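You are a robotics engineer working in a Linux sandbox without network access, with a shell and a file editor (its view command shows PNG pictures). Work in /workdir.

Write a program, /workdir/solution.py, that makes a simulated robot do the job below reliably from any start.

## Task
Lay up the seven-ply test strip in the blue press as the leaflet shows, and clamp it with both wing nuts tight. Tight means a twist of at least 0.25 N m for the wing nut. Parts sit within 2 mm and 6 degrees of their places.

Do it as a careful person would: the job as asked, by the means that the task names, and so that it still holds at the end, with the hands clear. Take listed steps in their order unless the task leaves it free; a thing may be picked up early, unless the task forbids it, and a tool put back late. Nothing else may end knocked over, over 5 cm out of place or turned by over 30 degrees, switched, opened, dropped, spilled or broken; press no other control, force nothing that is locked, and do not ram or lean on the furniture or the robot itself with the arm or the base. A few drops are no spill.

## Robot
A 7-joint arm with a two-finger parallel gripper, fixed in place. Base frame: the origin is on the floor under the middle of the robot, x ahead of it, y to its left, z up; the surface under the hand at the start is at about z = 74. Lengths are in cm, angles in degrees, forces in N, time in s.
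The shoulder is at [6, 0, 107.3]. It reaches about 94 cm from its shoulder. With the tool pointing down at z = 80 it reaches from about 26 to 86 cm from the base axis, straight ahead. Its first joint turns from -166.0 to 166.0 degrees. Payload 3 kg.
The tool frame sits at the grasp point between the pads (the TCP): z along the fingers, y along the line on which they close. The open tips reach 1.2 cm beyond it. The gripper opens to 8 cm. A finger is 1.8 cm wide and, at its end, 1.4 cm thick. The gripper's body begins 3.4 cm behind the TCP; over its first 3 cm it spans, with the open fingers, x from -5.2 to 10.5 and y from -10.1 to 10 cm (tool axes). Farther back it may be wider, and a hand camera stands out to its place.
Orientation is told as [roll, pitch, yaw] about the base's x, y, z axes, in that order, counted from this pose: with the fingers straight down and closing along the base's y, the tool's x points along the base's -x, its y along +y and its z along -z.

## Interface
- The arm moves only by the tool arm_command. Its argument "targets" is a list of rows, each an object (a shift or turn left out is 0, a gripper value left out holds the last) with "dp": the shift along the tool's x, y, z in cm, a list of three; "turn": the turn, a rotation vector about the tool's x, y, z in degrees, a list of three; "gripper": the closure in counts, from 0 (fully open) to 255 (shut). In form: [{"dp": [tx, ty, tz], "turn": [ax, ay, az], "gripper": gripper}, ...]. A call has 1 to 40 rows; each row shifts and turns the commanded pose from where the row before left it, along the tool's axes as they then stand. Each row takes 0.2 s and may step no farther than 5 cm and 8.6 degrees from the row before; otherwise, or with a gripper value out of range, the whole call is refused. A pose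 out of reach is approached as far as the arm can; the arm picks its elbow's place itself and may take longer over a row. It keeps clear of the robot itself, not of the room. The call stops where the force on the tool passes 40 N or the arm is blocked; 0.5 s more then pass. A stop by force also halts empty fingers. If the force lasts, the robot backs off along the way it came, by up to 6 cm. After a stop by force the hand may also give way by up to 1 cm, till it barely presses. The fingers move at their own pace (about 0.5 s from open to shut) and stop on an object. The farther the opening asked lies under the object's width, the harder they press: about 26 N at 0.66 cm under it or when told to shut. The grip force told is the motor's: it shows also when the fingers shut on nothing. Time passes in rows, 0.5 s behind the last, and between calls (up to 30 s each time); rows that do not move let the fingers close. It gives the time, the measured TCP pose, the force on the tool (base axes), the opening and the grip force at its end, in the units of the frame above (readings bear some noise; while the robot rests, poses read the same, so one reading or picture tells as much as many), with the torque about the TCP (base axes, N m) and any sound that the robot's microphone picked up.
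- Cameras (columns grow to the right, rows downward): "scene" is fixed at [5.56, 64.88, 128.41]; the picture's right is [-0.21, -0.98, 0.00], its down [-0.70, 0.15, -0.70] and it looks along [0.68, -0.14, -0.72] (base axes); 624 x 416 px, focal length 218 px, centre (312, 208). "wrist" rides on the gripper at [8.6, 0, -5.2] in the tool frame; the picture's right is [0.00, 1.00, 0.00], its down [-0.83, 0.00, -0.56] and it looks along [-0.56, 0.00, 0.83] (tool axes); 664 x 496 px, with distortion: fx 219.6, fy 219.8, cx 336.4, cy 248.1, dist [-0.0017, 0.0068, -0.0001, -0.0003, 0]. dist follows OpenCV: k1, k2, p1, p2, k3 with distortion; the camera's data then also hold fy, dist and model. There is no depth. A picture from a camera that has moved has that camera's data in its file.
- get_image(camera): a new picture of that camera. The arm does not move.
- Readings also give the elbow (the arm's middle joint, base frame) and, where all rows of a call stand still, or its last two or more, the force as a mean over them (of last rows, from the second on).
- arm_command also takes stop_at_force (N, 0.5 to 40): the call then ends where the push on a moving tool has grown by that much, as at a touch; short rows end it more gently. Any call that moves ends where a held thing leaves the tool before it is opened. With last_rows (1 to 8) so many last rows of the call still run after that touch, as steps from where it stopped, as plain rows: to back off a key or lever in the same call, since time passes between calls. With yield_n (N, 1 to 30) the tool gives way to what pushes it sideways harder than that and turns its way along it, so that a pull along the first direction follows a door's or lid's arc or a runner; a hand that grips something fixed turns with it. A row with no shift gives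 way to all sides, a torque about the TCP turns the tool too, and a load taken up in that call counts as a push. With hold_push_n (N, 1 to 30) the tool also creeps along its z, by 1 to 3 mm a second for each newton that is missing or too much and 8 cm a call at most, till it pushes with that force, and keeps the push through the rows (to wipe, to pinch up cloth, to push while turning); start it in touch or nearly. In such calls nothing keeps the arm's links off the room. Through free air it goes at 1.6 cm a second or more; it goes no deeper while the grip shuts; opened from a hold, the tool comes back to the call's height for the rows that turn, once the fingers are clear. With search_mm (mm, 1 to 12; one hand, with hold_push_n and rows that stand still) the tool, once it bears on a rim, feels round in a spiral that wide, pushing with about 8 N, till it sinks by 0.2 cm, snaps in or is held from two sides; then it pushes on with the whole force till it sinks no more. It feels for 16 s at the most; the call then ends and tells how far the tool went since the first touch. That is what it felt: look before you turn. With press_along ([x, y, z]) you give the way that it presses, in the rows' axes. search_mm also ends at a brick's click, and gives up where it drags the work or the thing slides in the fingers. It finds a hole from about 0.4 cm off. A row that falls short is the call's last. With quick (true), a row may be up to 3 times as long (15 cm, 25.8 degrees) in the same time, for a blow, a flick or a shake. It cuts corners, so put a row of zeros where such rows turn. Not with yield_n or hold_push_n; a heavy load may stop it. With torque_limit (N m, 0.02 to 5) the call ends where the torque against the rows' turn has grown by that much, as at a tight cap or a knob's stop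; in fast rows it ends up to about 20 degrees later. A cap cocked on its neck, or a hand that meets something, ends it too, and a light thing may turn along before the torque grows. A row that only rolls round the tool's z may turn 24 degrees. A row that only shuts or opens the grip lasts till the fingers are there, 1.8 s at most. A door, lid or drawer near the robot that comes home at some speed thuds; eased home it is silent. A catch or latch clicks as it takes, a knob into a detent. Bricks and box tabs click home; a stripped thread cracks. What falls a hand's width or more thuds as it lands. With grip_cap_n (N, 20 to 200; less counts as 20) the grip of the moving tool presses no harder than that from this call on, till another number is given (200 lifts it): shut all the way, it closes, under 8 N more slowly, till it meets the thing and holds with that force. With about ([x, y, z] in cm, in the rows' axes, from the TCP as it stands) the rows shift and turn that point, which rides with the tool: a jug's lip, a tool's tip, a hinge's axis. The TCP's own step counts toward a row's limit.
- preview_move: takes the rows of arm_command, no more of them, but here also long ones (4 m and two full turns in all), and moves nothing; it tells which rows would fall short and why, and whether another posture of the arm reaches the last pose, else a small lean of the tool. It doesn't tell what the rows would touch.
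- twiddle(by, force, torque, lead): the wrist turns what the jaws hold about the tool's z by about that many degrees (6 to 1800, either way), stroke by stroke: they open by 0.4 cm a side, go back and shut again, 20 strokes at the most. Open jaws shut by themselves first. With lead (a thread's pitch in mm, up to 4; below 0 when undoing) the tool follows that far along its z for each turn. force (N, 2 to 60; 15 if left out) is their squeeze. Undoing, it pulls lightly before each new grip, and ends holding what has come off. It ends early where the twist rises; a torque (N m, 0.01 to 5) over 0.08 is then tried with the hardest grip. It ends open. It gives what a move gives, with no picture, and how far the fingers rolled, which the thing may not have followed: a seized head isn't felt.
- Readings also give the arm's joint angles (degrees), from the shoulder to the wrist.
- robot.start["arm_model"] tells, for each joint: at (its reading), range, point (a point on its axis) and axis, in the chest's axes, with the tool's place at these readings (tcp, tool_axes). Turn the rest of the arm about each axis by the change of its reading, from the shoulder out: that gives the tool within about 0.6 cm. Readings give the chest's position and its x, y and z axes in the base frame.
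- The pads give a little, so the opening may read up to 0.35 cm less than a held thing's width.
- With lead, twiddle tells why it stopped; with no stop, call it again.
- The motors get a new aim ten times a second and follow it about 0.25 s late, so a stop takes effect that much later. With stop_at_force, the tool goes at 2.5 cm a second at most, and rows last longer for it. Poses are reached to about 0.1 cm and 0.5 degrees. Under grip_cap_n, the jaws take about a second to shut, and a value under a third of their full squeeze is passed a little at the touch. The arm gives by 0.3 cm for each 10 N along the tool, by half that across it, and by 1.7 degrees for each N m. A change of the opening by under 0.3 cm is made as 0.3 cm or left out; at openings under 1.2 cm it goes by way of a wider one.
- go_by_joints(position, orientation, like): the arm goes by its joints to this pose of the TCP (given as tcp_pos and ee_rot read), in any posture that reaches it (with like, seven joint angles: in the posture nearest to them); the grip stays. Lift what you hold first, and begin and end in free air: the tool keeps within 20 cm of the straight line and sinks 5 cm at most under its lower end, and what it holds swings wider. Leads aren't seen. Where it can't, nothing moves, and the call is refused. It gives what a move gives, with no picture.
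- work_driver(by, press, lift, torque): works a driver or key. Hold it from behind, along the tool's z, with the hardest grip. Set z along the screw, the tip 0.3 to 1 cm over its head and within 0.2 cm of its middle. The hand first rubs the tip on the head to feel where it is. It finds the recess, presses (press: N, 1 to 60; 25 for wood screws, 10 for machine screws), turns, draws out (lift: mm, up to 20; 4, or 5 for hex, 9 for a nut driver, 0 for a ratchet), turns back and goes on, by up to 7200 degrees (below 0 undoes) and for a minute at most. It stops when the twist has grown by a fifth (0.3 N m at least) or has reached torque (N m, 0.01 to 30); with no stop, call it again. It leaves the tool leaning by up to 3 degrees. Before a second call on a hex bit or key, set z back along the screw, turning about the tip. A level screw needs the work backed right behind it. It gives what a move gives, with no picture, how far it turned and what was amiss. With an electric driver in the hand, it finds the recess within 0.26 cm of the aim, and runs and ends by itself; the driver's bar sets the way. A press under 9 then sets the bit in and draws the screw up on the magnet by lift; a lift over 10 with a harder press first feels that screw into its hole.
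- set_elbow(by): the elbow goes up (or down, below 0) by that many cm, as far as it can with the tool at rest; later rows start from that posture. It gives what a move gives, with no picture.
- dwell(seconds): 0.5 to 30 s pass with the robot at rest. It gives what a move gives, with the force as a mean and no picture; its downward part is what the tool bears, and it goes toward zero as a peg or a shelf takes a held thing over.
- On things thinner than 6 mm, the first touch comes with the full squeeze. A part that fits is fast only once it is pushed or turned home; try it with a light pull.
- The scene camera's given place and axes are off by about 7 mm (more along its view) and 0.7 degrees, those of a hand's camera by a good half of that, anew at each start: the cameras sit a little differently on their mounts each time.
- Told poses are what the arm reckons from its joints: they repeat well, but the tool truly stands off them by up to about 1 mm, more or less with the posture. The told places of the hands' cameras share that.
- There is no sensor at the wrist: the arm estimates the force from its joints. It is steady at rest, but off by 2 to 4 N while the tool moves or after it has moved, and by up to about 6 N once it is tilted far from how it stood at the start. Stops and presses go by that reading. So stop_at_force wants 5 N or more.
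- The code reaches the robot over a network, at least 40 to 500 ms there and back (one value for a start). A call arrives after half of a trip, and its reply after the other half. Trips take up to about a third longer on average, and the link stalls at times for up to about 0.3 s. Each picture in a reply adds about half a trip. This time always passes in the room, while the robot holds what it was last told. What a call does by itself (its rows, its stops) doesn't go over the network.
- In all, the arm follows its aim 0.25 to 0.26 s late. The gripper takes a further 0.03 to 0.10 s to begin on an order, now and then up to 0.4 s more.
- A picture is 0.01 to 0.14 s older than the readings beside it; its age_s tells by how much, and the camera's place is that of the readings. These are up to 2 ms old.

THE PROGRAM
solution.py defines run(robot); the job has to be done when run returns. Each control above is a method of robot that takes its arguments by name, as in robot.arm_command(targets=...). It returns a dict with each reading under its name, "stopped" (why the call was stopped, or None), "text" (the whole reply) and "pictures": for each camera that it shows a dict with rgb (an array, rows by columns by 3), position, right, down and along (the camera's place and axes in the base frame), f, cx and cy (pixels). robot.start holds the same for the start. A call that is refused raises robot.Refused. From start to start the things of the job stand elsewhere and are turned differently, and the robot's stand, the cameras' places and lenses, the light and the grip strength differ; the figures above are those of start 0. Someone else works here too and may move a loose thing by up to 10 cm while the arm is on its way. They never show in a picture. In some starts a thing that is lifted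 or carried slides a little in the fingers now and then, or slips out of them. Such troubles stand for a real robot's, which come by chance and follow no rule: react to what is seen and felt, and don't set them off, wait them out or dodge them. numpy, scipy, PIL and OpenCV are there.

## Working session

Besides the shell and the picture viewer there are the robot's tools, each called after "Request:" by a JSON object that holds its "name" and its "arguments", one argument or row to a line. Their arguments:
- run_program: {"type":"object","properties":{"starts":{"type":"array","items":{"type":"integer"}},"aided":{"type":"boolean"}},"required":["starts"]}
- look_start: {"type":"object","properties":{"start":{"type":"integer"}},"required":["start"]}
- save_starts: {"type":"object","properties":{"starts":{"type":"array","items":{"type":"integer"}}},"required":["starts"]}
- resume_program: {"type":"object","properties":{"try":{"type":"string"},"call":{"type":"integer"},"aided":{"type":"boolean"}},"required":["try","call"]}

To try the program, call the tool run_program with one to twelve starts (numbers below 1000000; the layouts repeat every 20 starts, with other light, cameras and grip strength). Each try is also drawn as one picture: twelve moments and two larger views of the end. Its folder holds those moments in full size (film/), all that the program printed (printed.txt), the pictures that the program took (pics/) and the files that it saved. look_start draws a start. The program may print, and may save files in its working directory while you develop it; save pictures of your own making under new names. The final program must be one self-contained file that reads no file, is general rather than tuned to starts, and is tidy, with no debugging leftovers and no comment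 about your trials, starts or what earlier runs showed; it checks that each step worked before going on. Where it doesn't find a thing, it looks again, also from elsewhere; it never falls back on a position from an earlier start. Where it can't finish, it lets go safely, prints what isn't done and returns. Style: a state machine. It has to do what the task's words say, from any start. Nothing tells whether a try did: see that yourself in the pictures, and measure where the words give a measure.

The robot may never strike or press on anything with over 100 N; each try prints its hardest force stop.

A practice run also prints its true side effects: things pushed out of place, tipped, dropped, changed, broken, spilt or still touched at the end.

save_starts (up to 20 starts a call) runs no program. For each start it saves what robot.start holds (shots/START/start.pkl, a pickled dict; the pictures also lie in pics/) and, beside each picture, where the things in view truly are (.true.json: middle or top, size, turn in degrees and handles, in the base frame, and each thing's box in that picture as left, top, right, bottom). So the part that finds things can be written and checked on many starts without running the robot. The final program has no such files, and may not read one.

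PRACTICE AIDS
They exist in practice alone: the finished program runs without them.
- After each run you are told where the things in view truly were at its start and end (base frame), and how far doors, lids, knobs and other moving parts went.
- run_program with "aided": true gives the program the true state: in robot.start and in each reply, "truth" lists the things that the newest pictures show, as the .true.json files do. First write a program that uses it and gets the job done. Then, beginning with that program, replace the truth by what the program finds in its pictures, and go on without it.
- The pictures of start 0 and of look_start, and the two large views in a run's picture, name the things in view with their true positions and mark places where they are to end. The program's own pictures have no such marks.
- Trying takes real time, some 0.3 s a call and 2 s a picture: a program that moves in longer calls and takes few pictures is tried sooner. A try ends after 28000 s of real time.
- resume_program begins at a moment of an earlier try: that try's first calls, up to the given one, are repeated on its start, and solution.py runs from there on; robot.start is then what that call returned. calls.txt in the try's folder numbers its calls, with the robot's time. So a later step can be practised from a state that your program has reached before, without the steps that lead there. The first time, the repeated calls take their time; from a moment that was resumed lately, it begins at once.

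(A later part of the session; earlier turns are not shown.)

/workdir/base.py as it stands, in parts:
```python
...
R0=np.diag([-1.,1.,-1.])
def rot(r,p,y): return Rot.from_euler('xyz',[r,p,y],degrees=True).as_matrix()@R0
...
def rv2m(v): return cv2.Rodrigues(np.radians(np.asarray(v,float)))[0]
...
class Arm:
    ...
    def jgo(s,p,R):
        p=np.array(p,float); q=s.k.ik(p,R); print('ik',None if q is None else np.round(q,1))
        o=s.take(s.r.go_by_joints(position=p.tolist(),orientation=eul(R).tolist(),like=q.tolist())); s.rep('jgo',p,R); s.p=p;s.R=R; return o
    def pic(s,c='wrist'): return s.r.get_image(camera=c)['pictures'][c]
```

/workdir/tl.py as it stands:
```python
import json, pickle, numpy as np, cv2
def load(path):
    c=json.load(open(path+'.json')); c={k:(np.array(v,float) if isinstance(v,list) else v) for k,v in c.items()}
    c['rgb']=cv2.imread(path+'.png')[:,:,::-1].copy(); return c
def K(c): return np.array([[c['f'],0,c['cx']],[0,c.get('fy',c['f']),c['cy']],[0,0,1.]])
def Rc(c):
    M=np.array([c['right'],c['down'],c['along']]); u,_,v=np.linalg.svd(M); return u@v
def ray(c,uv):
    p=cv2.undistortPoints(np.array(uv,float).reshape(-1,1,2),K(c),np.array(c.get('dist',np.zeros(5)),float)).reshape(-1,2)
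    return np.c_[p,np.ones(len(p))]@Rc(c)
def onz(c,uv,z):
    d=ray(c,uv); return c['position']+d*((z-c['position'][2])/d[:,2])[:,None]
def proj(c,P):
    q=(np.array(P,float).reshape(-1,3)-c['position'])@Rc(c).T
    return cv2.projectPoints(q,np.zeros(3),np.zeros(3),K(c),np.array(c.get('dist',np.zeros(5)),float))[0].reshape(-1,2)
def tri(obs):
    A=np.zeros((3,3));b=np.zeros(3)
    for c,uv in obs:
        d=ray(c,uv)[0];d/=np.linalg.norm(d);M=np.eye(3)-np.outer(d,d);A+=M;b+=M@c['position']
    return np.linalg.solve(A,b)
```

View /workdir/v/a.png

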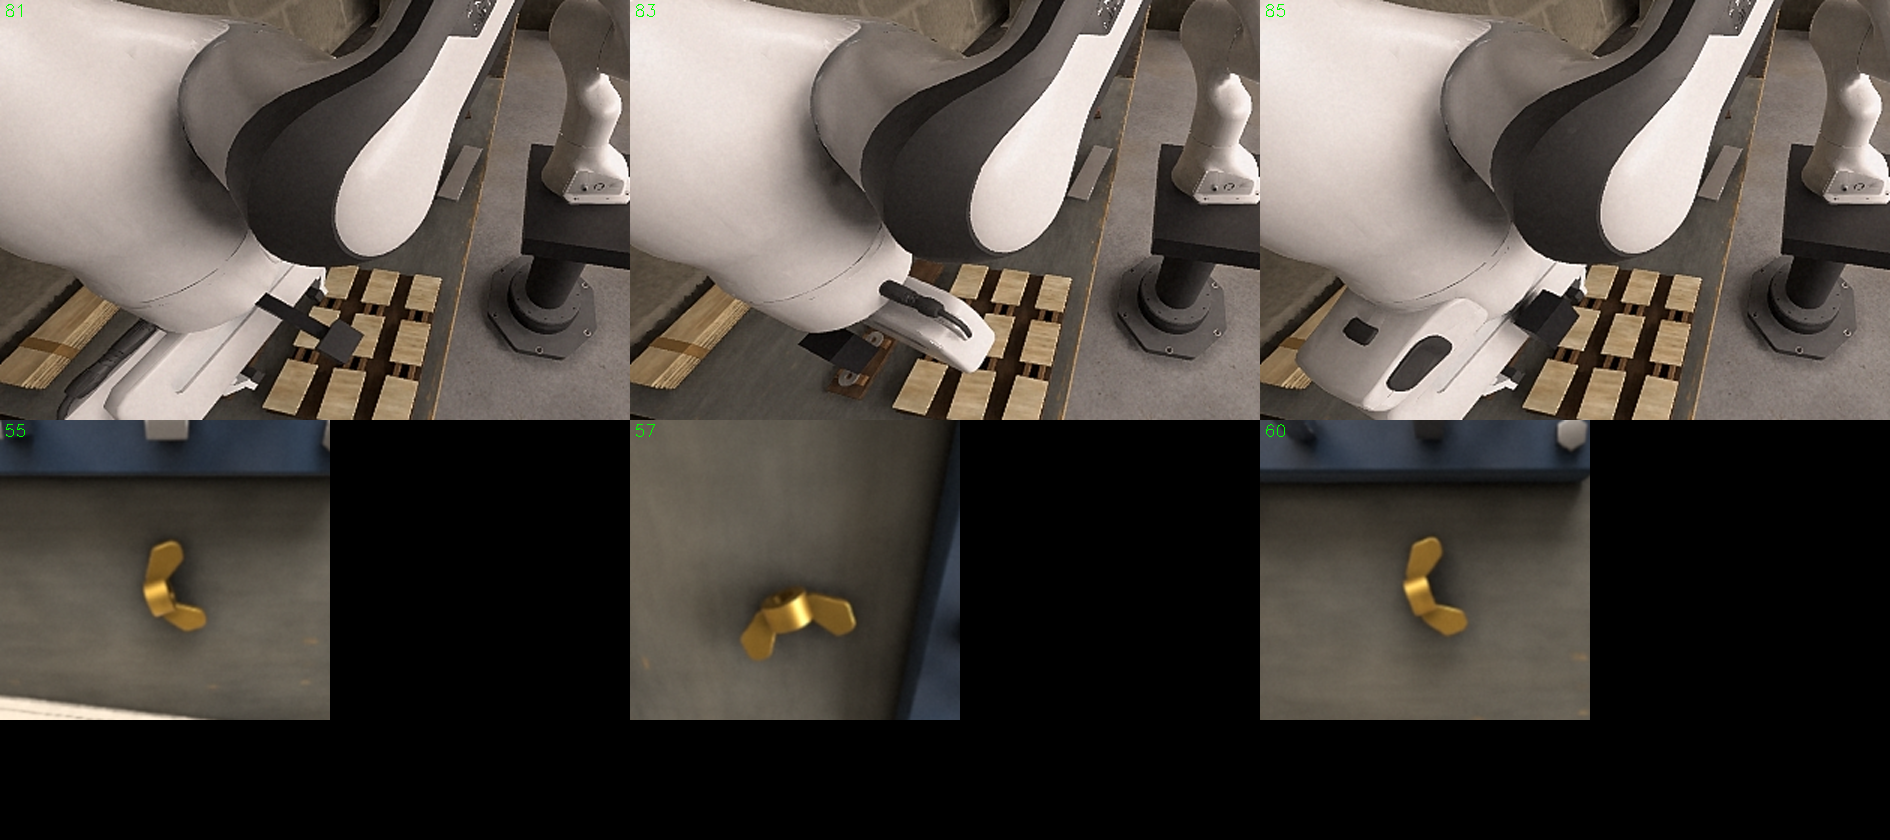

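View /workdir/v/m.png

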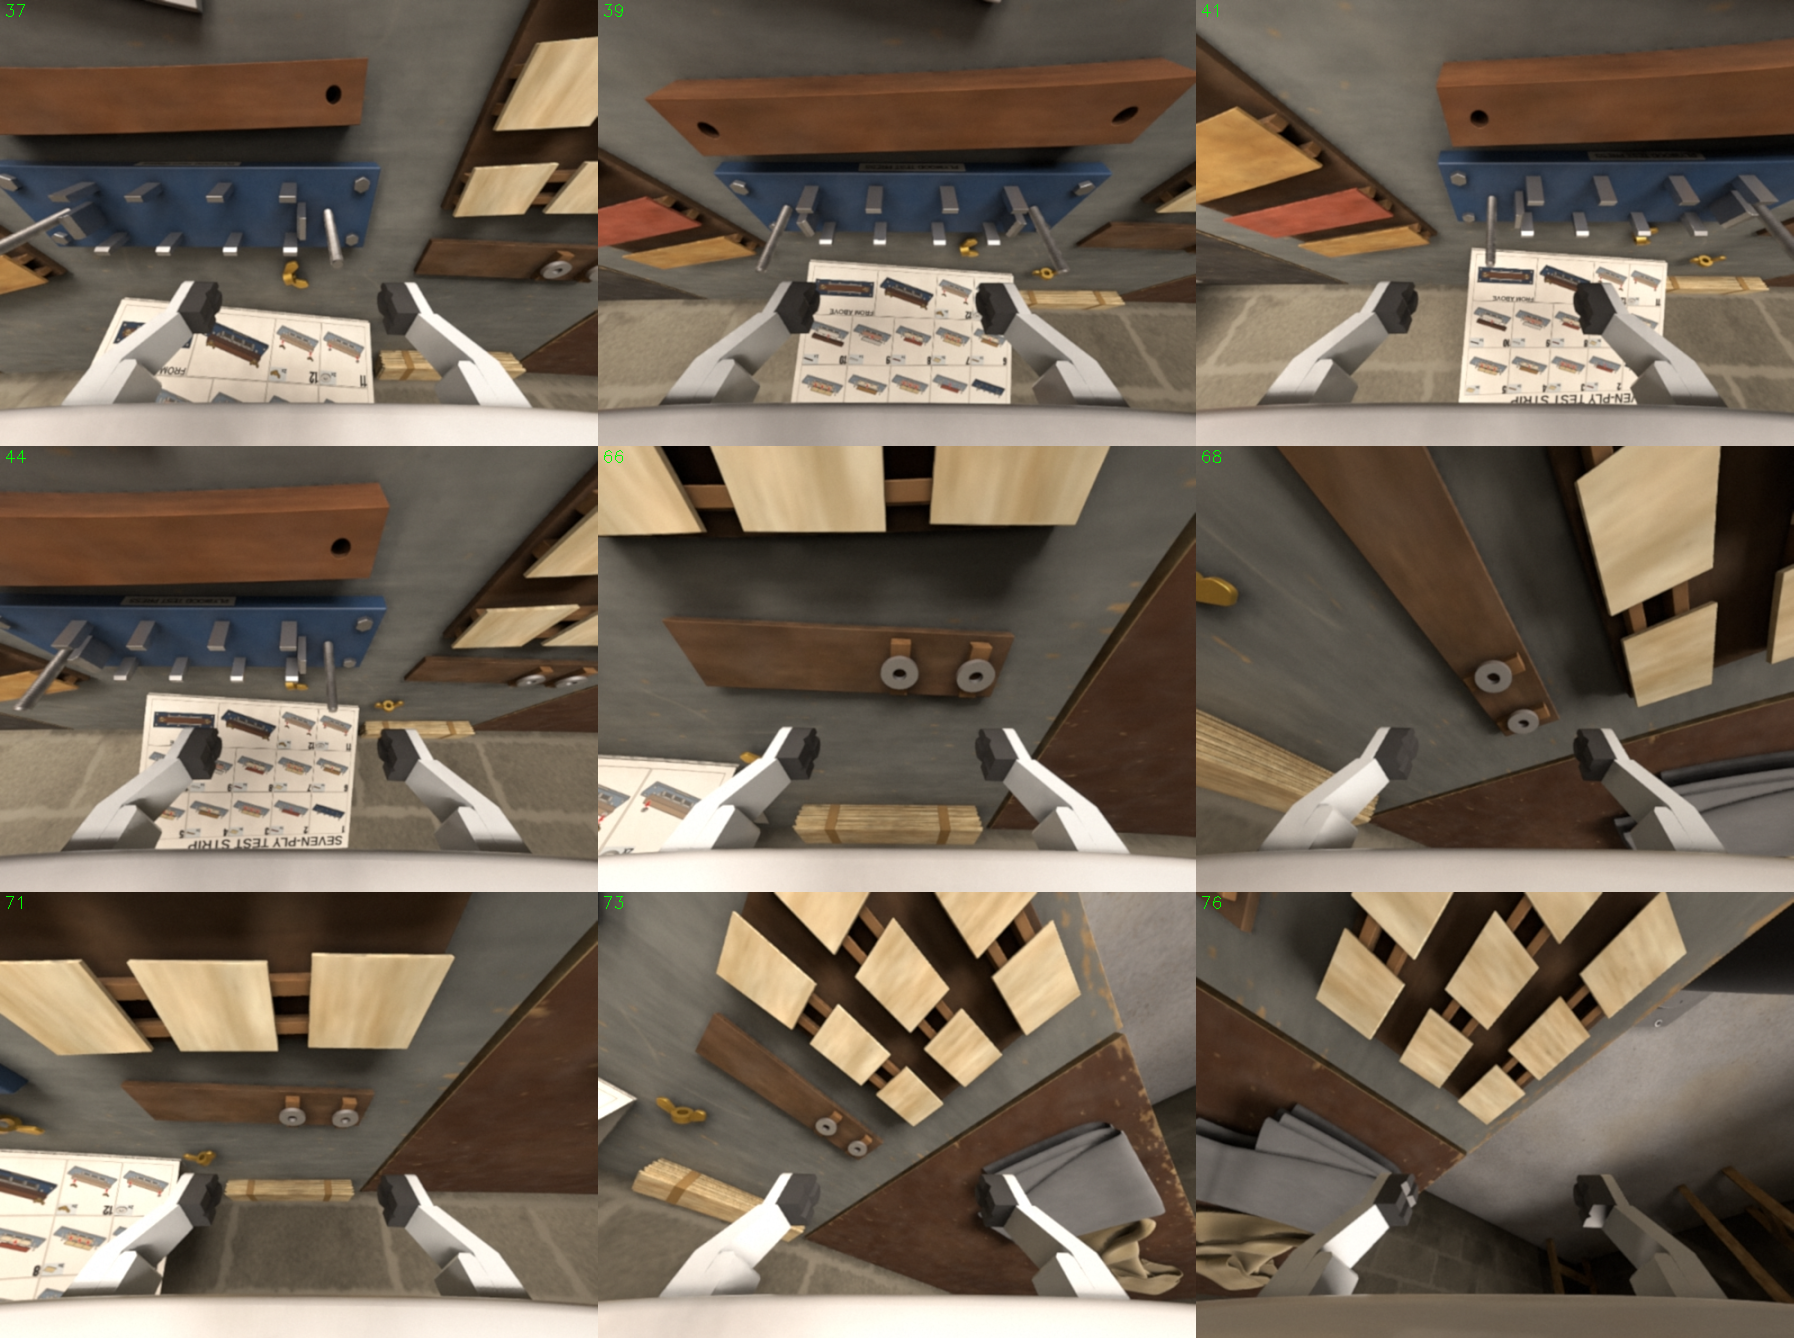

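```bash
cd /workdir; cat > cal0.py <<'EOF'
import sys,glob
from tl import *
from base import rv2m,m2rv
from scipy.optimize import least_squares
from scipy.ndimage import map_coordinates
np.set_printoptions(precision=3,suppress=True,linewidth=160)
class V:
    def __init__(s,path):
        c=load(path); s.c=c; s.name=path; s.R0=Rc(c).T; s.p0=c['position']; s.img=cv2.GaussianBlur(c['rgb'].astype(np.float32),(0,0),0.6); s.set(np.zeros(6))
    def set(s,f,k=None):
        s.R=s.R0@rv2m(f[:3]); s.p=s.p0+s.R0@f[3:6]; s.k=np.zeros(4) if k is None else k
    def proj(s,P):
        q=(P-s.p)@s.R; x=q[:,0]/np.maximum(q[:,2],.1); y=q[:,1]/np.maximum(q[:,2],.1); r=np.minimum(x*x+y*y,5); c=s.c; d=c['dist']
        g=1+(d[0]+s.k[3]*.01)*r+d[1]*r*r
        return np.c_[c['cx']+s.k[1]+(c['f']+s.k[0])*(x*g+2*d[2]*x*y+d[3]*(r+2*x*x)),c['cy']+s.k[2]+(c['fy']+s.k[0])*(y*g+d[2]*(r+2*y*y)+2*d[3]*x*y)]
    def ortho(s,o,ex,ey,w,h,res):
        gx,gy=np.meshgrid(np.arange(-w/2,w/2,res)+res/2,np.arange(-h/2,h/2,res)+res/2)
        P=np.array(o)+gx.reshape(-1,1)*ex+gy.reshape(-1,1)*ey; uv=s.proj(P).astype(np.float32).reshape(*gx.shape,2)
        return cv2.remap(s.c['rgb'],uv,None,cv2.INTER_CUBIC)
def samples(L,W):
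    P=[];N=[]
    for n,a,b in (((1,0),L/2,W/2),((-1,0),L/2,W/2),((0,1),W/2,L/2),((0,-1),W/2,L/2)):
        n=np.array(n,float);t=np.array([-n[1],n[0]])
        for u in np.linspace(-b+.4,b-.4,int(b*2/.7)): P.append(n*a+t*u);N.append(n)
    return np.array(P),np.array(N)
def world(o,P,N):
    c,s=np.cos(np.radians(o[2])),np.sin(np.radians(o[2])); M=np.array([[c,s],[-s,c]])
    return np.c_[P@M+o[:2],np.full(len(P),o[3])],np.c_[N@M,np.zeros(len(P))]
def search(v,P,N,w):
    uv=v.proj(P); T=np.cross([0,0,1],N); t=v.proj(P+T*.05)-uv; t/=np.linalg.norm(t,axis=1)[:,None]+1e-9
    n=np.c_[t[:,1],-t[:,0]]; n*=np.sign(((v.proj(P+N*.05)-uv)*n).sum(1))[:,None]
    ok=(((v.p-P)*N).sum(1)<0.3)&(uv[:,0]>10)&(uv[:,0]<654)&(uv[:,1]>10)&(uv[:,1]<300)&(((P-v.p)@v.R)[:,2]>3)&(np.linalg.norm(P-v.p,axis=1)<38)
    k=np.arange(-w-1,w+1.01,.5); S=0
    for j in (-1,0,1):
        S=S+cv2.remap(v.img,(uv[:,None]+n[:,None]*k[None,:,None]+t[:,None]*j).astype(np.float32),None,cv2.INTER_CUBIC)/3
    g=np.linalg.norm(S[:,2:]-S[:,:-2],axis=2); i=g[:,1:-1].argmax(1)+1; r=np.arange(len(P))
    a,b,c=g[r,i-1],g[r,i],g[r,i+1]; off=k[i+1]+.25*(a-c)/np.minimum(a-2*b+c,-1e-6)
    ok&=(b>6)&(b>=a)&(b>=c)
    return ok,uv+n*off[:,None],n
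OB=[(41.6,-32.9,-74,76.1,21,5.2),(49.4,-30.4,-72,76.1,21,5.2),(65.1,-25.7,-73,76.1,21,5.2),(57.2,-27.8,-73,76.1,21,5.2),(34,3,-98,75,21,5.2),(43.3,8.5,-88,77,32,4),(53,9,-91,75.6,36,10)]+[(x,y,a,76.2,7,5.2) for x,y,a in ((33.8,57.6,-91),(34.1,48.4,-89),(34.3,39.2,-90),(42.1,57.8,-86),(42.4,48.6,-88),(42.6,39.4,-88),(50.4,58,-91),(50.7,48.8,-90),(50.9,39.6,-87))]
def calib(paths,freek=False):
    Vs=[V(p) for p in paths]; ob=np.array(OB,float); SS=[samples(o[4],o[5]) for o in ob]
    x=np.r_[np.zeros(6),np.zeros(5),np.zeros(ob.size)]
    def un(x):
        for v in Vs: v.set(x[:6],x[7:11])
        d=x[11:].reshape(-1,6); o=ob+d
        return [world(o[i],SS[i][0]*(o[i,4:]/ob[i,4:]),SS[i][1]) for i in range(len(ob))],d
    for w in (7,5,3,2,2):
        W,_=un(x); PP=np.vstack([a for a,b in W]); NN=np.vstack([b for a,b in W]); M=[search(v,PP,NN,w) for v in Vs]
        def res(x,sp=False):
            W,d=un(x); PP=np.vstack([a for a,b in W])
            r=[((m[1][m[0]]-v.proj(PP[m[0]]))*m[2][m[0]]).sum(1)-x[6] for v,m in zip(Vs,M)]
            if sp: return r
            return np.r_[np.concatenate(r),x[7:11]*(0.1 if freek else 1e3),(d*[.1,.1,.01,1,1,1]).ravel()*.3]
        x=least_squares(res,x,loss='cauchy',f_scale=w/6,max_nfev=12,x_scale='jac').x
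    for v,r in zip(Vs,res(x,True)): print(v.name[-9:-6],len(r),'%.2f'%np.median(abs(r)) if len(r) else '',end=' | ')
    print('\nfix',x[:6],'bias',x[6],'k',x[7:11]); print(ob+x[11:].reshape(-1,6)); return x,ob+x[11:].reshape(-1,6)
if __name__=='__main__':
    ps=[p[:-4] for p in sorted(glob.glob('runs/004_start%s/pics/*wrist.png'%sys.argv[1]))]
    if sys.argv[1]=='5': ps+=['runs/002_start5/pics/%03d_wrist'%i for i in (29,31,34,43,46,48)]
    x,o=calib(ps,len(sys.argv)>2); pickle.dump((x,o),open('cal%s.pkl'%sys.argv[1],'wb'))
EOF
time python3 cal0.py 5 k | cut -c1-400 | head -10;  python3 cal0.py 5 | cut -c1-500
```

```text
000 43 0.09 | 027 133 0.18 | 030 133 0.14 | 032 182 0.31 | 034 181 0.15 | 037 179 0.50 | 039 126 0.22 | 041 138 0.20 | 044 125 0.16 | 046 219 0.19 | 049 116 0.18 | 051 112 0.18 | 055 39 0.17 | 057 20 0.13 | 060 11 0.55 | 062 39 0.33 | 066 16 0.10 | 068 34 0.08 | 071 47 0.18 | 073 148 0.08 | 076 145 0.08 | 078 166 0.18 | 029 204 0.20 | 031 136 0.10 | 034 141 0.13 | 043 217 0.14 | 046 174 0.11 | 048
fix [-0.327 -0.118 -0.234  0.182  0.132  0.302] bias 0.35936918375802857 k [-0.504 -0.348 -0.566  0.013]
[[ 41.691 -32.685 -73.802  76.017  20.895   5.199]
 [ 49.442 -30.229 -72.367  75.952  20.969   5.193]
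 [ 65.201 -25.554 -73.086  75.902  21.003   5.228]
 [ 57.23  -27.667 -73.307  75.923  20.94    5.207]
 [ 33.997   3.09  -98.183  74.803  20.942   5.177]
 [ 43.297   8.612 -87.893  76.869  31.846   3.88 ]
 [ 53.432   9.094 -89.897  75.588  36.804   9.844]
 [ 33.783  57.521 -90.796  76.047   6.992   5.199]
000 38 0.11 | 027 133 0.35 | 030 136 0.20 | 032 174 0.38 | 034 185 0.16 | 037 180 0.38 | 039 124 0.23 | 041 139 0.15 | 044 124 0.13 | 046 217 0.19 | 049 115 0.26 | 051 113 0.26 | 055 46 1.63 | 057 21 0.55 | 060 11 0.37 | 062 53 0.32 | 066 16 0.05 | 068 34 0.11 | 071 47 0.14 | 073 132 0.17 | 076 133 0.29 | 078 150 0.27 | 029 199 0.23 | 031 135 0.15 | 034 139 0.16 | 043 199 0.22 | 046 166 0.14 | 048 166 0.31 | 
fix [-0.388  0.004 -0.207  0.144  0.164  0.165] bias -0.09771397014573249 k [ 0. -0. -0.  0.]
[[ 41.435 -32.773 -73.733  75.968  21.076   4.875]
 [ 49.303 -29.911 -72.343  75.948  20.416   5.275]
 [ 65.233 -25.556 -72.79   75.922  21.164   5.38 ]
 [ 57.218 -27.686 -73.251  75.934  21.106   5.301]
 [ 33.949   3.075 -98.098  74.812  21.047   5.265]
 [ 43.247   8.615 -87.854  76.89   31.997   3.96 ]
 [ 53.42    9.087 -89.944  75.63   36.931   9.953]
 [ 33.764  57.563 -90.718  76.134   6.939   5.268]
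 [ 34.2    48.362 -88.362  76.377   6.943   5.311]
 [ 33.696  39.189 -89.451  76.107   7.023   4.089]
 [ 42.034  57.696 -85.774  76.219   7.063   5.278]
 [ 40.648  48.538 -87.869  76.513   6.93    8.49 ]
 [ 42.508  39.506 -88.65   76.029   7.205   5.292]
 [ 50.337  58.013 -90.784  76.119   7.013   5.205]
 [ 50.578  48.855 -89.793  76.054   7.061   5.231]
 [ 50.816  39.734 -86.658  76.017   7.217   5.344]]
real	0m35.906s
user	0m39.874s
sys	0m1.702s
```

```bash
cd /workdir; cat > cal1.py <<'EOF'
from cal0 import *
def gn(res,x,sig,x0,scale,it=3):
    for _ in range(it):
        r=res(x); J=np.array([(res(x+e*1e-3)-r)/1e-3 for e in np.eye(len(x))]).T
        w=1/(1+(r/scale)**2)**2/0.5**2
        x=x-np.linalg.solve(J.T@(J*w[:,None])+np.diag(1/sig**2),J.T@(w*r)+(x-x0)/sig**2)
    return x
def calib(paths,freek,gam,ob,sz=.002):
    Vs=[V(p) for p in paths]
    for v in Vs: v.img=cv2.GaussianBlur((v.c['rgb'].astype(np.float32)/255)**gam*255,(0,0),0.6)
    SS=[samples(o[4],o[5]) for o in ob]
    x=np.r_[np.zeros(6),0,0,-.5,-.5,0,np.zeros(ob.size)]; x0=x.copy()
    so=np.tile([.5,.5,2,sz,.001,.001],(len(ob),1)); so[6,3:]=.3
    sig=np.r_[1,1,1,1,1,1,1,np.ones(4)*(2 if freek else 1e-3),so.ravel()]
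    def un(x):
        for v in Vs: v.set(x[:6],x[7:11])
        o=ob+x[11:].reshape(-1,6)
        return [world(o[i],SS[i][0]*(o[i,4:]/ob[i,4:]),SS[i][1]) for i in range(len(ob))]
    for w in (7,5,3,2,2):
        W=un(x); PP=np.vstack([a for a,b in W]); NN=np.vstack([b for a,b in W]); M=[search(v,PP,NN,w) for v in Vs]
        def res(x,sp=False):
            PP=np.vstack([a for a,b in un(x)])
            r=[((m[1][m[0]]-v.proj(PP[m[0]]))*m[2][m[0]]).sum(1)-x[6] for v,m in zip(Vs,M)]
            return r if sp else np.concatenate(r)
        x=gn(res,x,sig,x0,w/2.5,2)
    print('gam',gam,'med %.3f'%np.median(abs(res(x))),'fix',x[:6],'bias %.2f'%x[6],'k',x[7:11],'press',ob[6]+x[11:].reshape(-1,6)[6]); return x,ob+x[11:].reshape(-1,6)
if __name__=='__main__':
  ob=np.array(OB,float); ob[6]=53.43,9.09,-89.9,75.7,37,10
  for s in ('5','25','45'):
    ps=[p[:-4] for p in sorted(glob.glob('runs/004_start%s/pics/*wrist.png'%s))]
    for fk,g in ((1,1),(0,1),(0,1.6),(0,2.2)):
        x,o=calib(ps,fk,g,ob,.03)
        if (fk,g)==(0,1): pickle.dump((x,o),open('cal%s.pkl'%s,'wb'))
  print(o)
EOF
time python3 cal1.py
```

```text
gam 1 med 0.181 fix [-0.187 -0.125 -0.226  0.185  0.224  0.191] bias 0.02 k [-0.131 -0.301 -0.708  0.095] press [ 53.433   9.082 -89.934  75.69   36.83    9.906]
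gam 1 med 0.187 fix [-0.229 -0.13  -0.222  0.17   0.224  0.194] bias 0.00 k [-0.  -0.5 -0.5  0. ] press [ 53.432   9.085 -89.924  75.688  36.825   9.904]
gam 1.6 med 0.178 fix [-0.187 -0.129 -0.221  0.172  0.258  0.176] bias -0.10 k [-0.  -0.5 -0.5  0. ] press [ 53.432   9.087 -89.925  75.729  36.847   9.887]
gam 2.2 med 0.176 fix [-0.18  -0.127 -0.226  0.174  0.268  0.167] bias -0.21 k [-0.  -0.5 -0.5  0. ] press [ 53.437   9.085 -89.923  75.753  36.865   9.889]
gam 1 med 0.187 fix [-0.107  0.039 -0.024 -0.131 -0.21  -0.169] bias 0.11 k [-0.132 -0.073 -0.751  0.138] press [ 53.44    9.072 -89.925  75.666  36.853   9.906]
gam 1 med 0.194 fix [-0.161  0.028 -0.02  -0.162 -0.212 -0.16 ] bias 0.08 k [-0.  -0.5 -0.5  0. ] press [ 53.439   9.073 -89.906  75.668  36.84    9.898]
gam 1.6 med 0.163 fix [-0.103  0.036 -0.015 -0.167 -0.177 -0.17 ] bias -0.05 k [-0.  -0.5 -0.5  0. ] press [ 53.437   9.075 -89.906  75.698  36.876   9.897]
gam 2.2 med 0.150 fix [-0.1    0.075  0.005 -0.186 -0.169 -0.177] bias -0.18 k [-0.  -0.5 -0.5  0. ] press [ 53.434   9.098 -89.889  75.699  36.97    9.901]
gam 1 med 0.159 fix [-0.084 -0.054 -0.181 -0.244  0.119 -0.199] bias -0.21 k [ 0.273 -0.328 -0.234  0.013] press [ 53.509   8.944 -90.015  75.733  36.89    9.893]
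gam 1 med 0.160 fix [-0.035 -0.062 -0.179 -0.255  0.118 -0.17 ] bias -0.18 k [ 0.  -0.5 -0.5  0. ] press [ 53.512   8.948 -90.015  75.735  36.895   9.895]
gam 1.6 med 0.150 fix [ 0.018 -0.061 -0.186 -0.253  0.15  -0.177] bias -0.15 k [-0.  -0.5 -0.5 -0. ] press [ 53.502   8.946 -90.004  75.763  36.87    9.857]
gam 2.2 med 0.139 fix [ 0.036 -0.069 -0.192 -0.247  0.162 -0.18 ] bias -0.19 k [-0.  -0.5 -0.5 -0. ] press [ 53.503   8.943 -89.997  75.777  36.863   9.856]
[[ 41.6   -32.9   -74.     76.1    21.      5.2  ]
 [ 49.415 -30.394 -72.466  76.077  21.      5.2  ]
 [ 65.159 -25.682 -72.908  76.094  21.      5.2  ]
 [ 57.191 -27.803 -73.431  76.091  21.      5.2  ]
 [ 34.043   2.976 -98.153  74.957  21.      5.2  ]
 [ 43.311   8.492 -88.024  76.979  32.      4.   ]
 [ 53.503   8.943 -89.997  75.777  36.863   9.856]
 [ 33.877  57.466 -90.988  76.2     7.      5.2  ]
 [ 34.136  48.302 -88.559  76.194   7.      5.2  ]
 [ 34.375  39.131 -89.645  76.199   7.      5.2  ]
 [ 42.153  57.683 -85.961  76.204   7.      5.2  ]
 [ 42.408  48.529 -87.849  76.19    7.      5.2  ]
 [ 42.661  39.348 -88.403  76.196   7.      5.2  ]
 [ 50.468  57.957 -90.863  76.147   7.      5.2  ]
 [ 50.713  48.764 -89.953  76.157   7.      5.2  ]
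 [ 50.965  39.565 -86.871  76.162   7.      5.2  ]]
real	1m7.946s
user	1m20.078s
sys	0m0.432s
```

```bash
cd /workdir; cat > me1.py <<'EOF'
from cal0 import *
x,o=pickle.load(open('cal5.pkl','rb')); pr=o[6]; a=np.radians(pr[2]+180); ex=np.array([np.cos(a),np.sin(a),0]); ey=np.cross([0,0,1],ex); ez=np.array([0,0,1.]); O=np.array([pr[0],pr[1],0])
def get(r,i):
    v=V('runs/%s_start5/pics/%03d_wrist'%(r,i)); v.set(x[:6],x[7:11]); return v
def pan(v,c,e1,e2,w,h,res=.025,gain=1.6):
    im=v.ortho(O+c[0]*ex+c[1]*ey+c[2]*ez,np.array(e1)@[ex,ey,ez],np.array(e2)@[ex,ey,ez],w,h,res)
    im=np.clip(im*gain,0,255).astype(np.uint8)[:,:,::-1].copy()
    c1=np.dot(c,e1);c2=np.dot(c,e2)
    for u in range(int(np.ceil(c1-w/2)),int(c1+w/2)+1):
        px=int(round((u-c1+w/2)/res-.5)); cv2.putText(im,str(u),(px-4,12),0,.4,(0,255,255))
        for t in range(int(np.ceil(c2-h/2)),int(c2+h/2)+1):
            py=int(round((t-c2+h/2)/res-.5)); cv2.drawMarker(im,(px,py),(0,0,255),cv2.MARKER_CROSS,5)
    for t in range(int(np.ceil(c2-h/2)),int(c2+h/2)+1): cv2.putText(im,str(t),(0,int((t-c2+h/2)/res)+4),0,.4,(0,255,255))
    cv2.putText(im,v.name[-9:-6]+str(np.round(np.array([ex,ey,ez])@(v.p-O),1))+str(c),(25,im.shape[0]-5),0,.45,(0,255,0))
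    return im
def grid(ims,cols):
    h=max(i.shape[0] for i in ims);w=max(i.shape[1] for i in ims)
    ims=[np.pad(i,((0,h-i.shape[0]+2),(0,w-i.shape[1]+2),(0,0))) for i in ims]
    while len(ims)%cols: ims.append(ims[0]*0)
    cv2.imwrite('v/m.png',np.vstack([np.hstack(ims[k:k+cols]) for k in range(0,len(ims),cols)]))
if __name__=='__main__':
  grid([pan(get('004',44),(10,0,80),(1,0,0),(0,0,-1),15,11),pan(get('004',44),(10,3,80),(1,0,0),(0,0,-1),15,11),pan(get('004',44),(10,-3,80),(1,0,0),(0,0,-1),15,11),
  pan(get('002',36),(11,0,79.8),(1,0,0),(0,1,0),15,11),pan(get('002',34),(11,0,79.8),(1,0,0),(0,1,0),15,11),pan(get('002',34),(11,0,75.8),(1,0,0),(0,1,0),16,11)],3)
EOF
python3 me1.py
```

```text
(no output)
```

View /workdir/v/m.png

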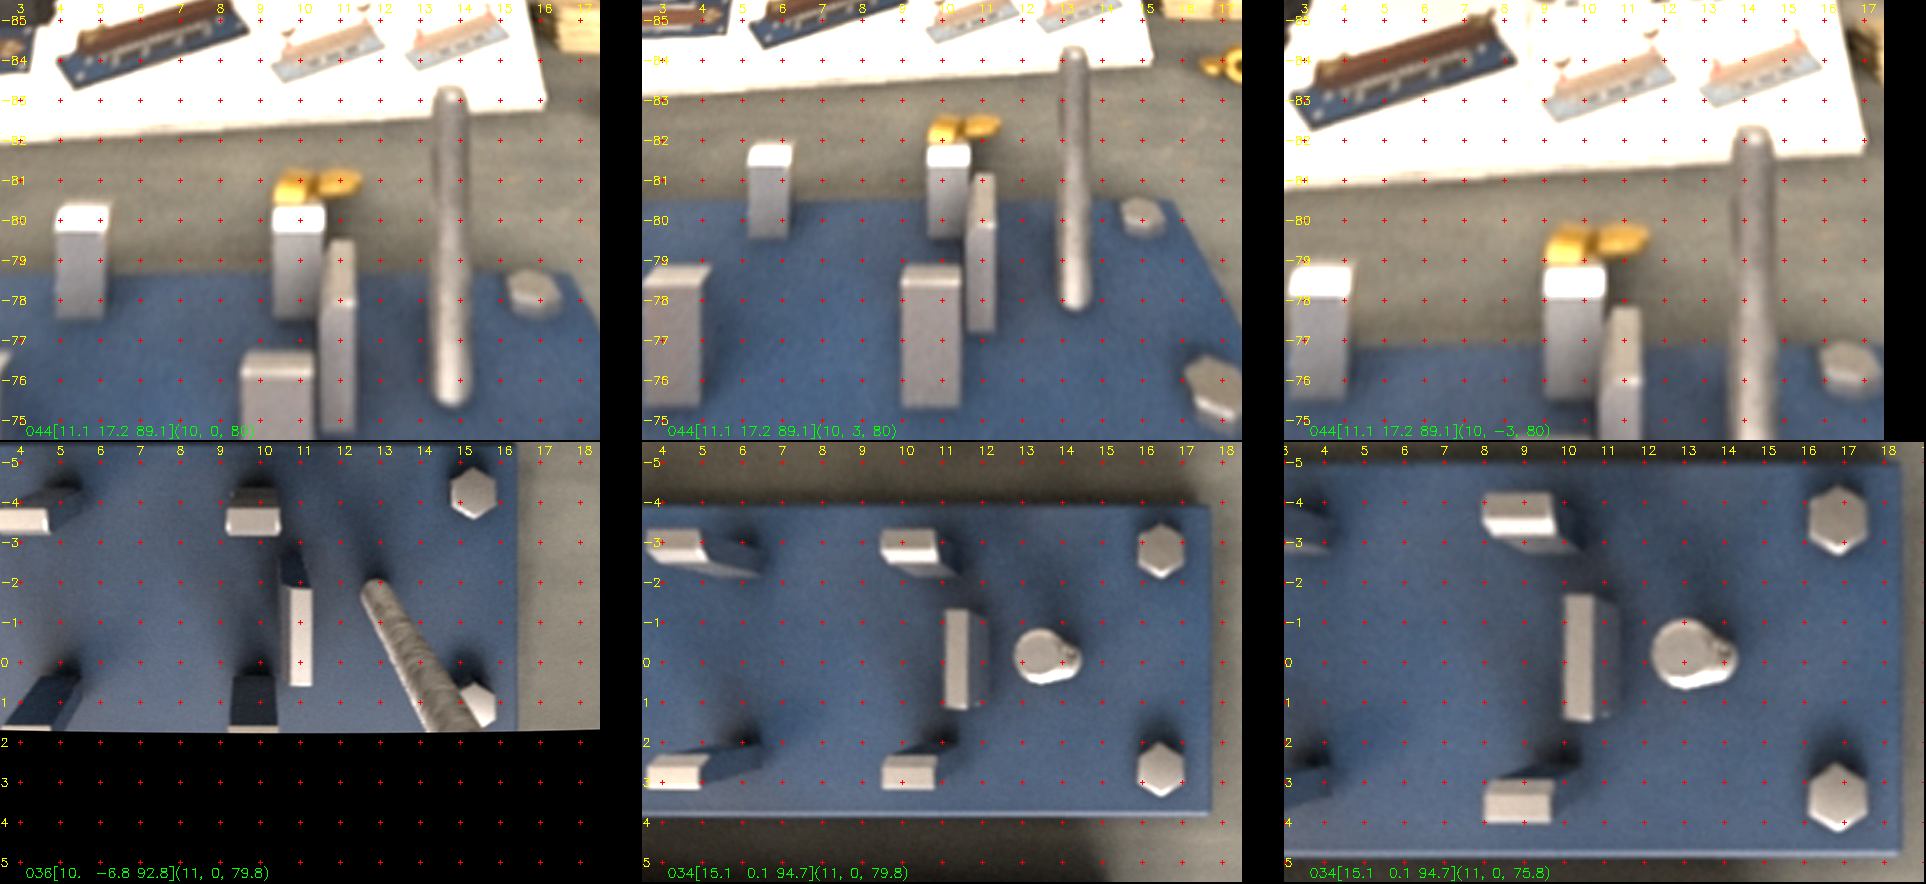

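```bash
cd /workdir; cat > ex4.py <<'EOF'
def run(robot):
    a=Arm(robot); a.rep=lambda *k:None
    az0=np.degrees(np.arctan2(a.mp[1],a.mp[0]-6))
    for az in (-40,0,40,80)[::1 if az0<20 else -1]:
        p=np.array([6+56*np.cos(np.radians(az)),56*np.sin(np.radians(az)),103])
        a.jgo(p,rot(0,22,az)); a.pic()
EOF
sed -i "s/; print('ik',None if q is None else np.round(q,1))//" base.py; cat base.py ex4.py > solution.py
```

```text
(no output)
```

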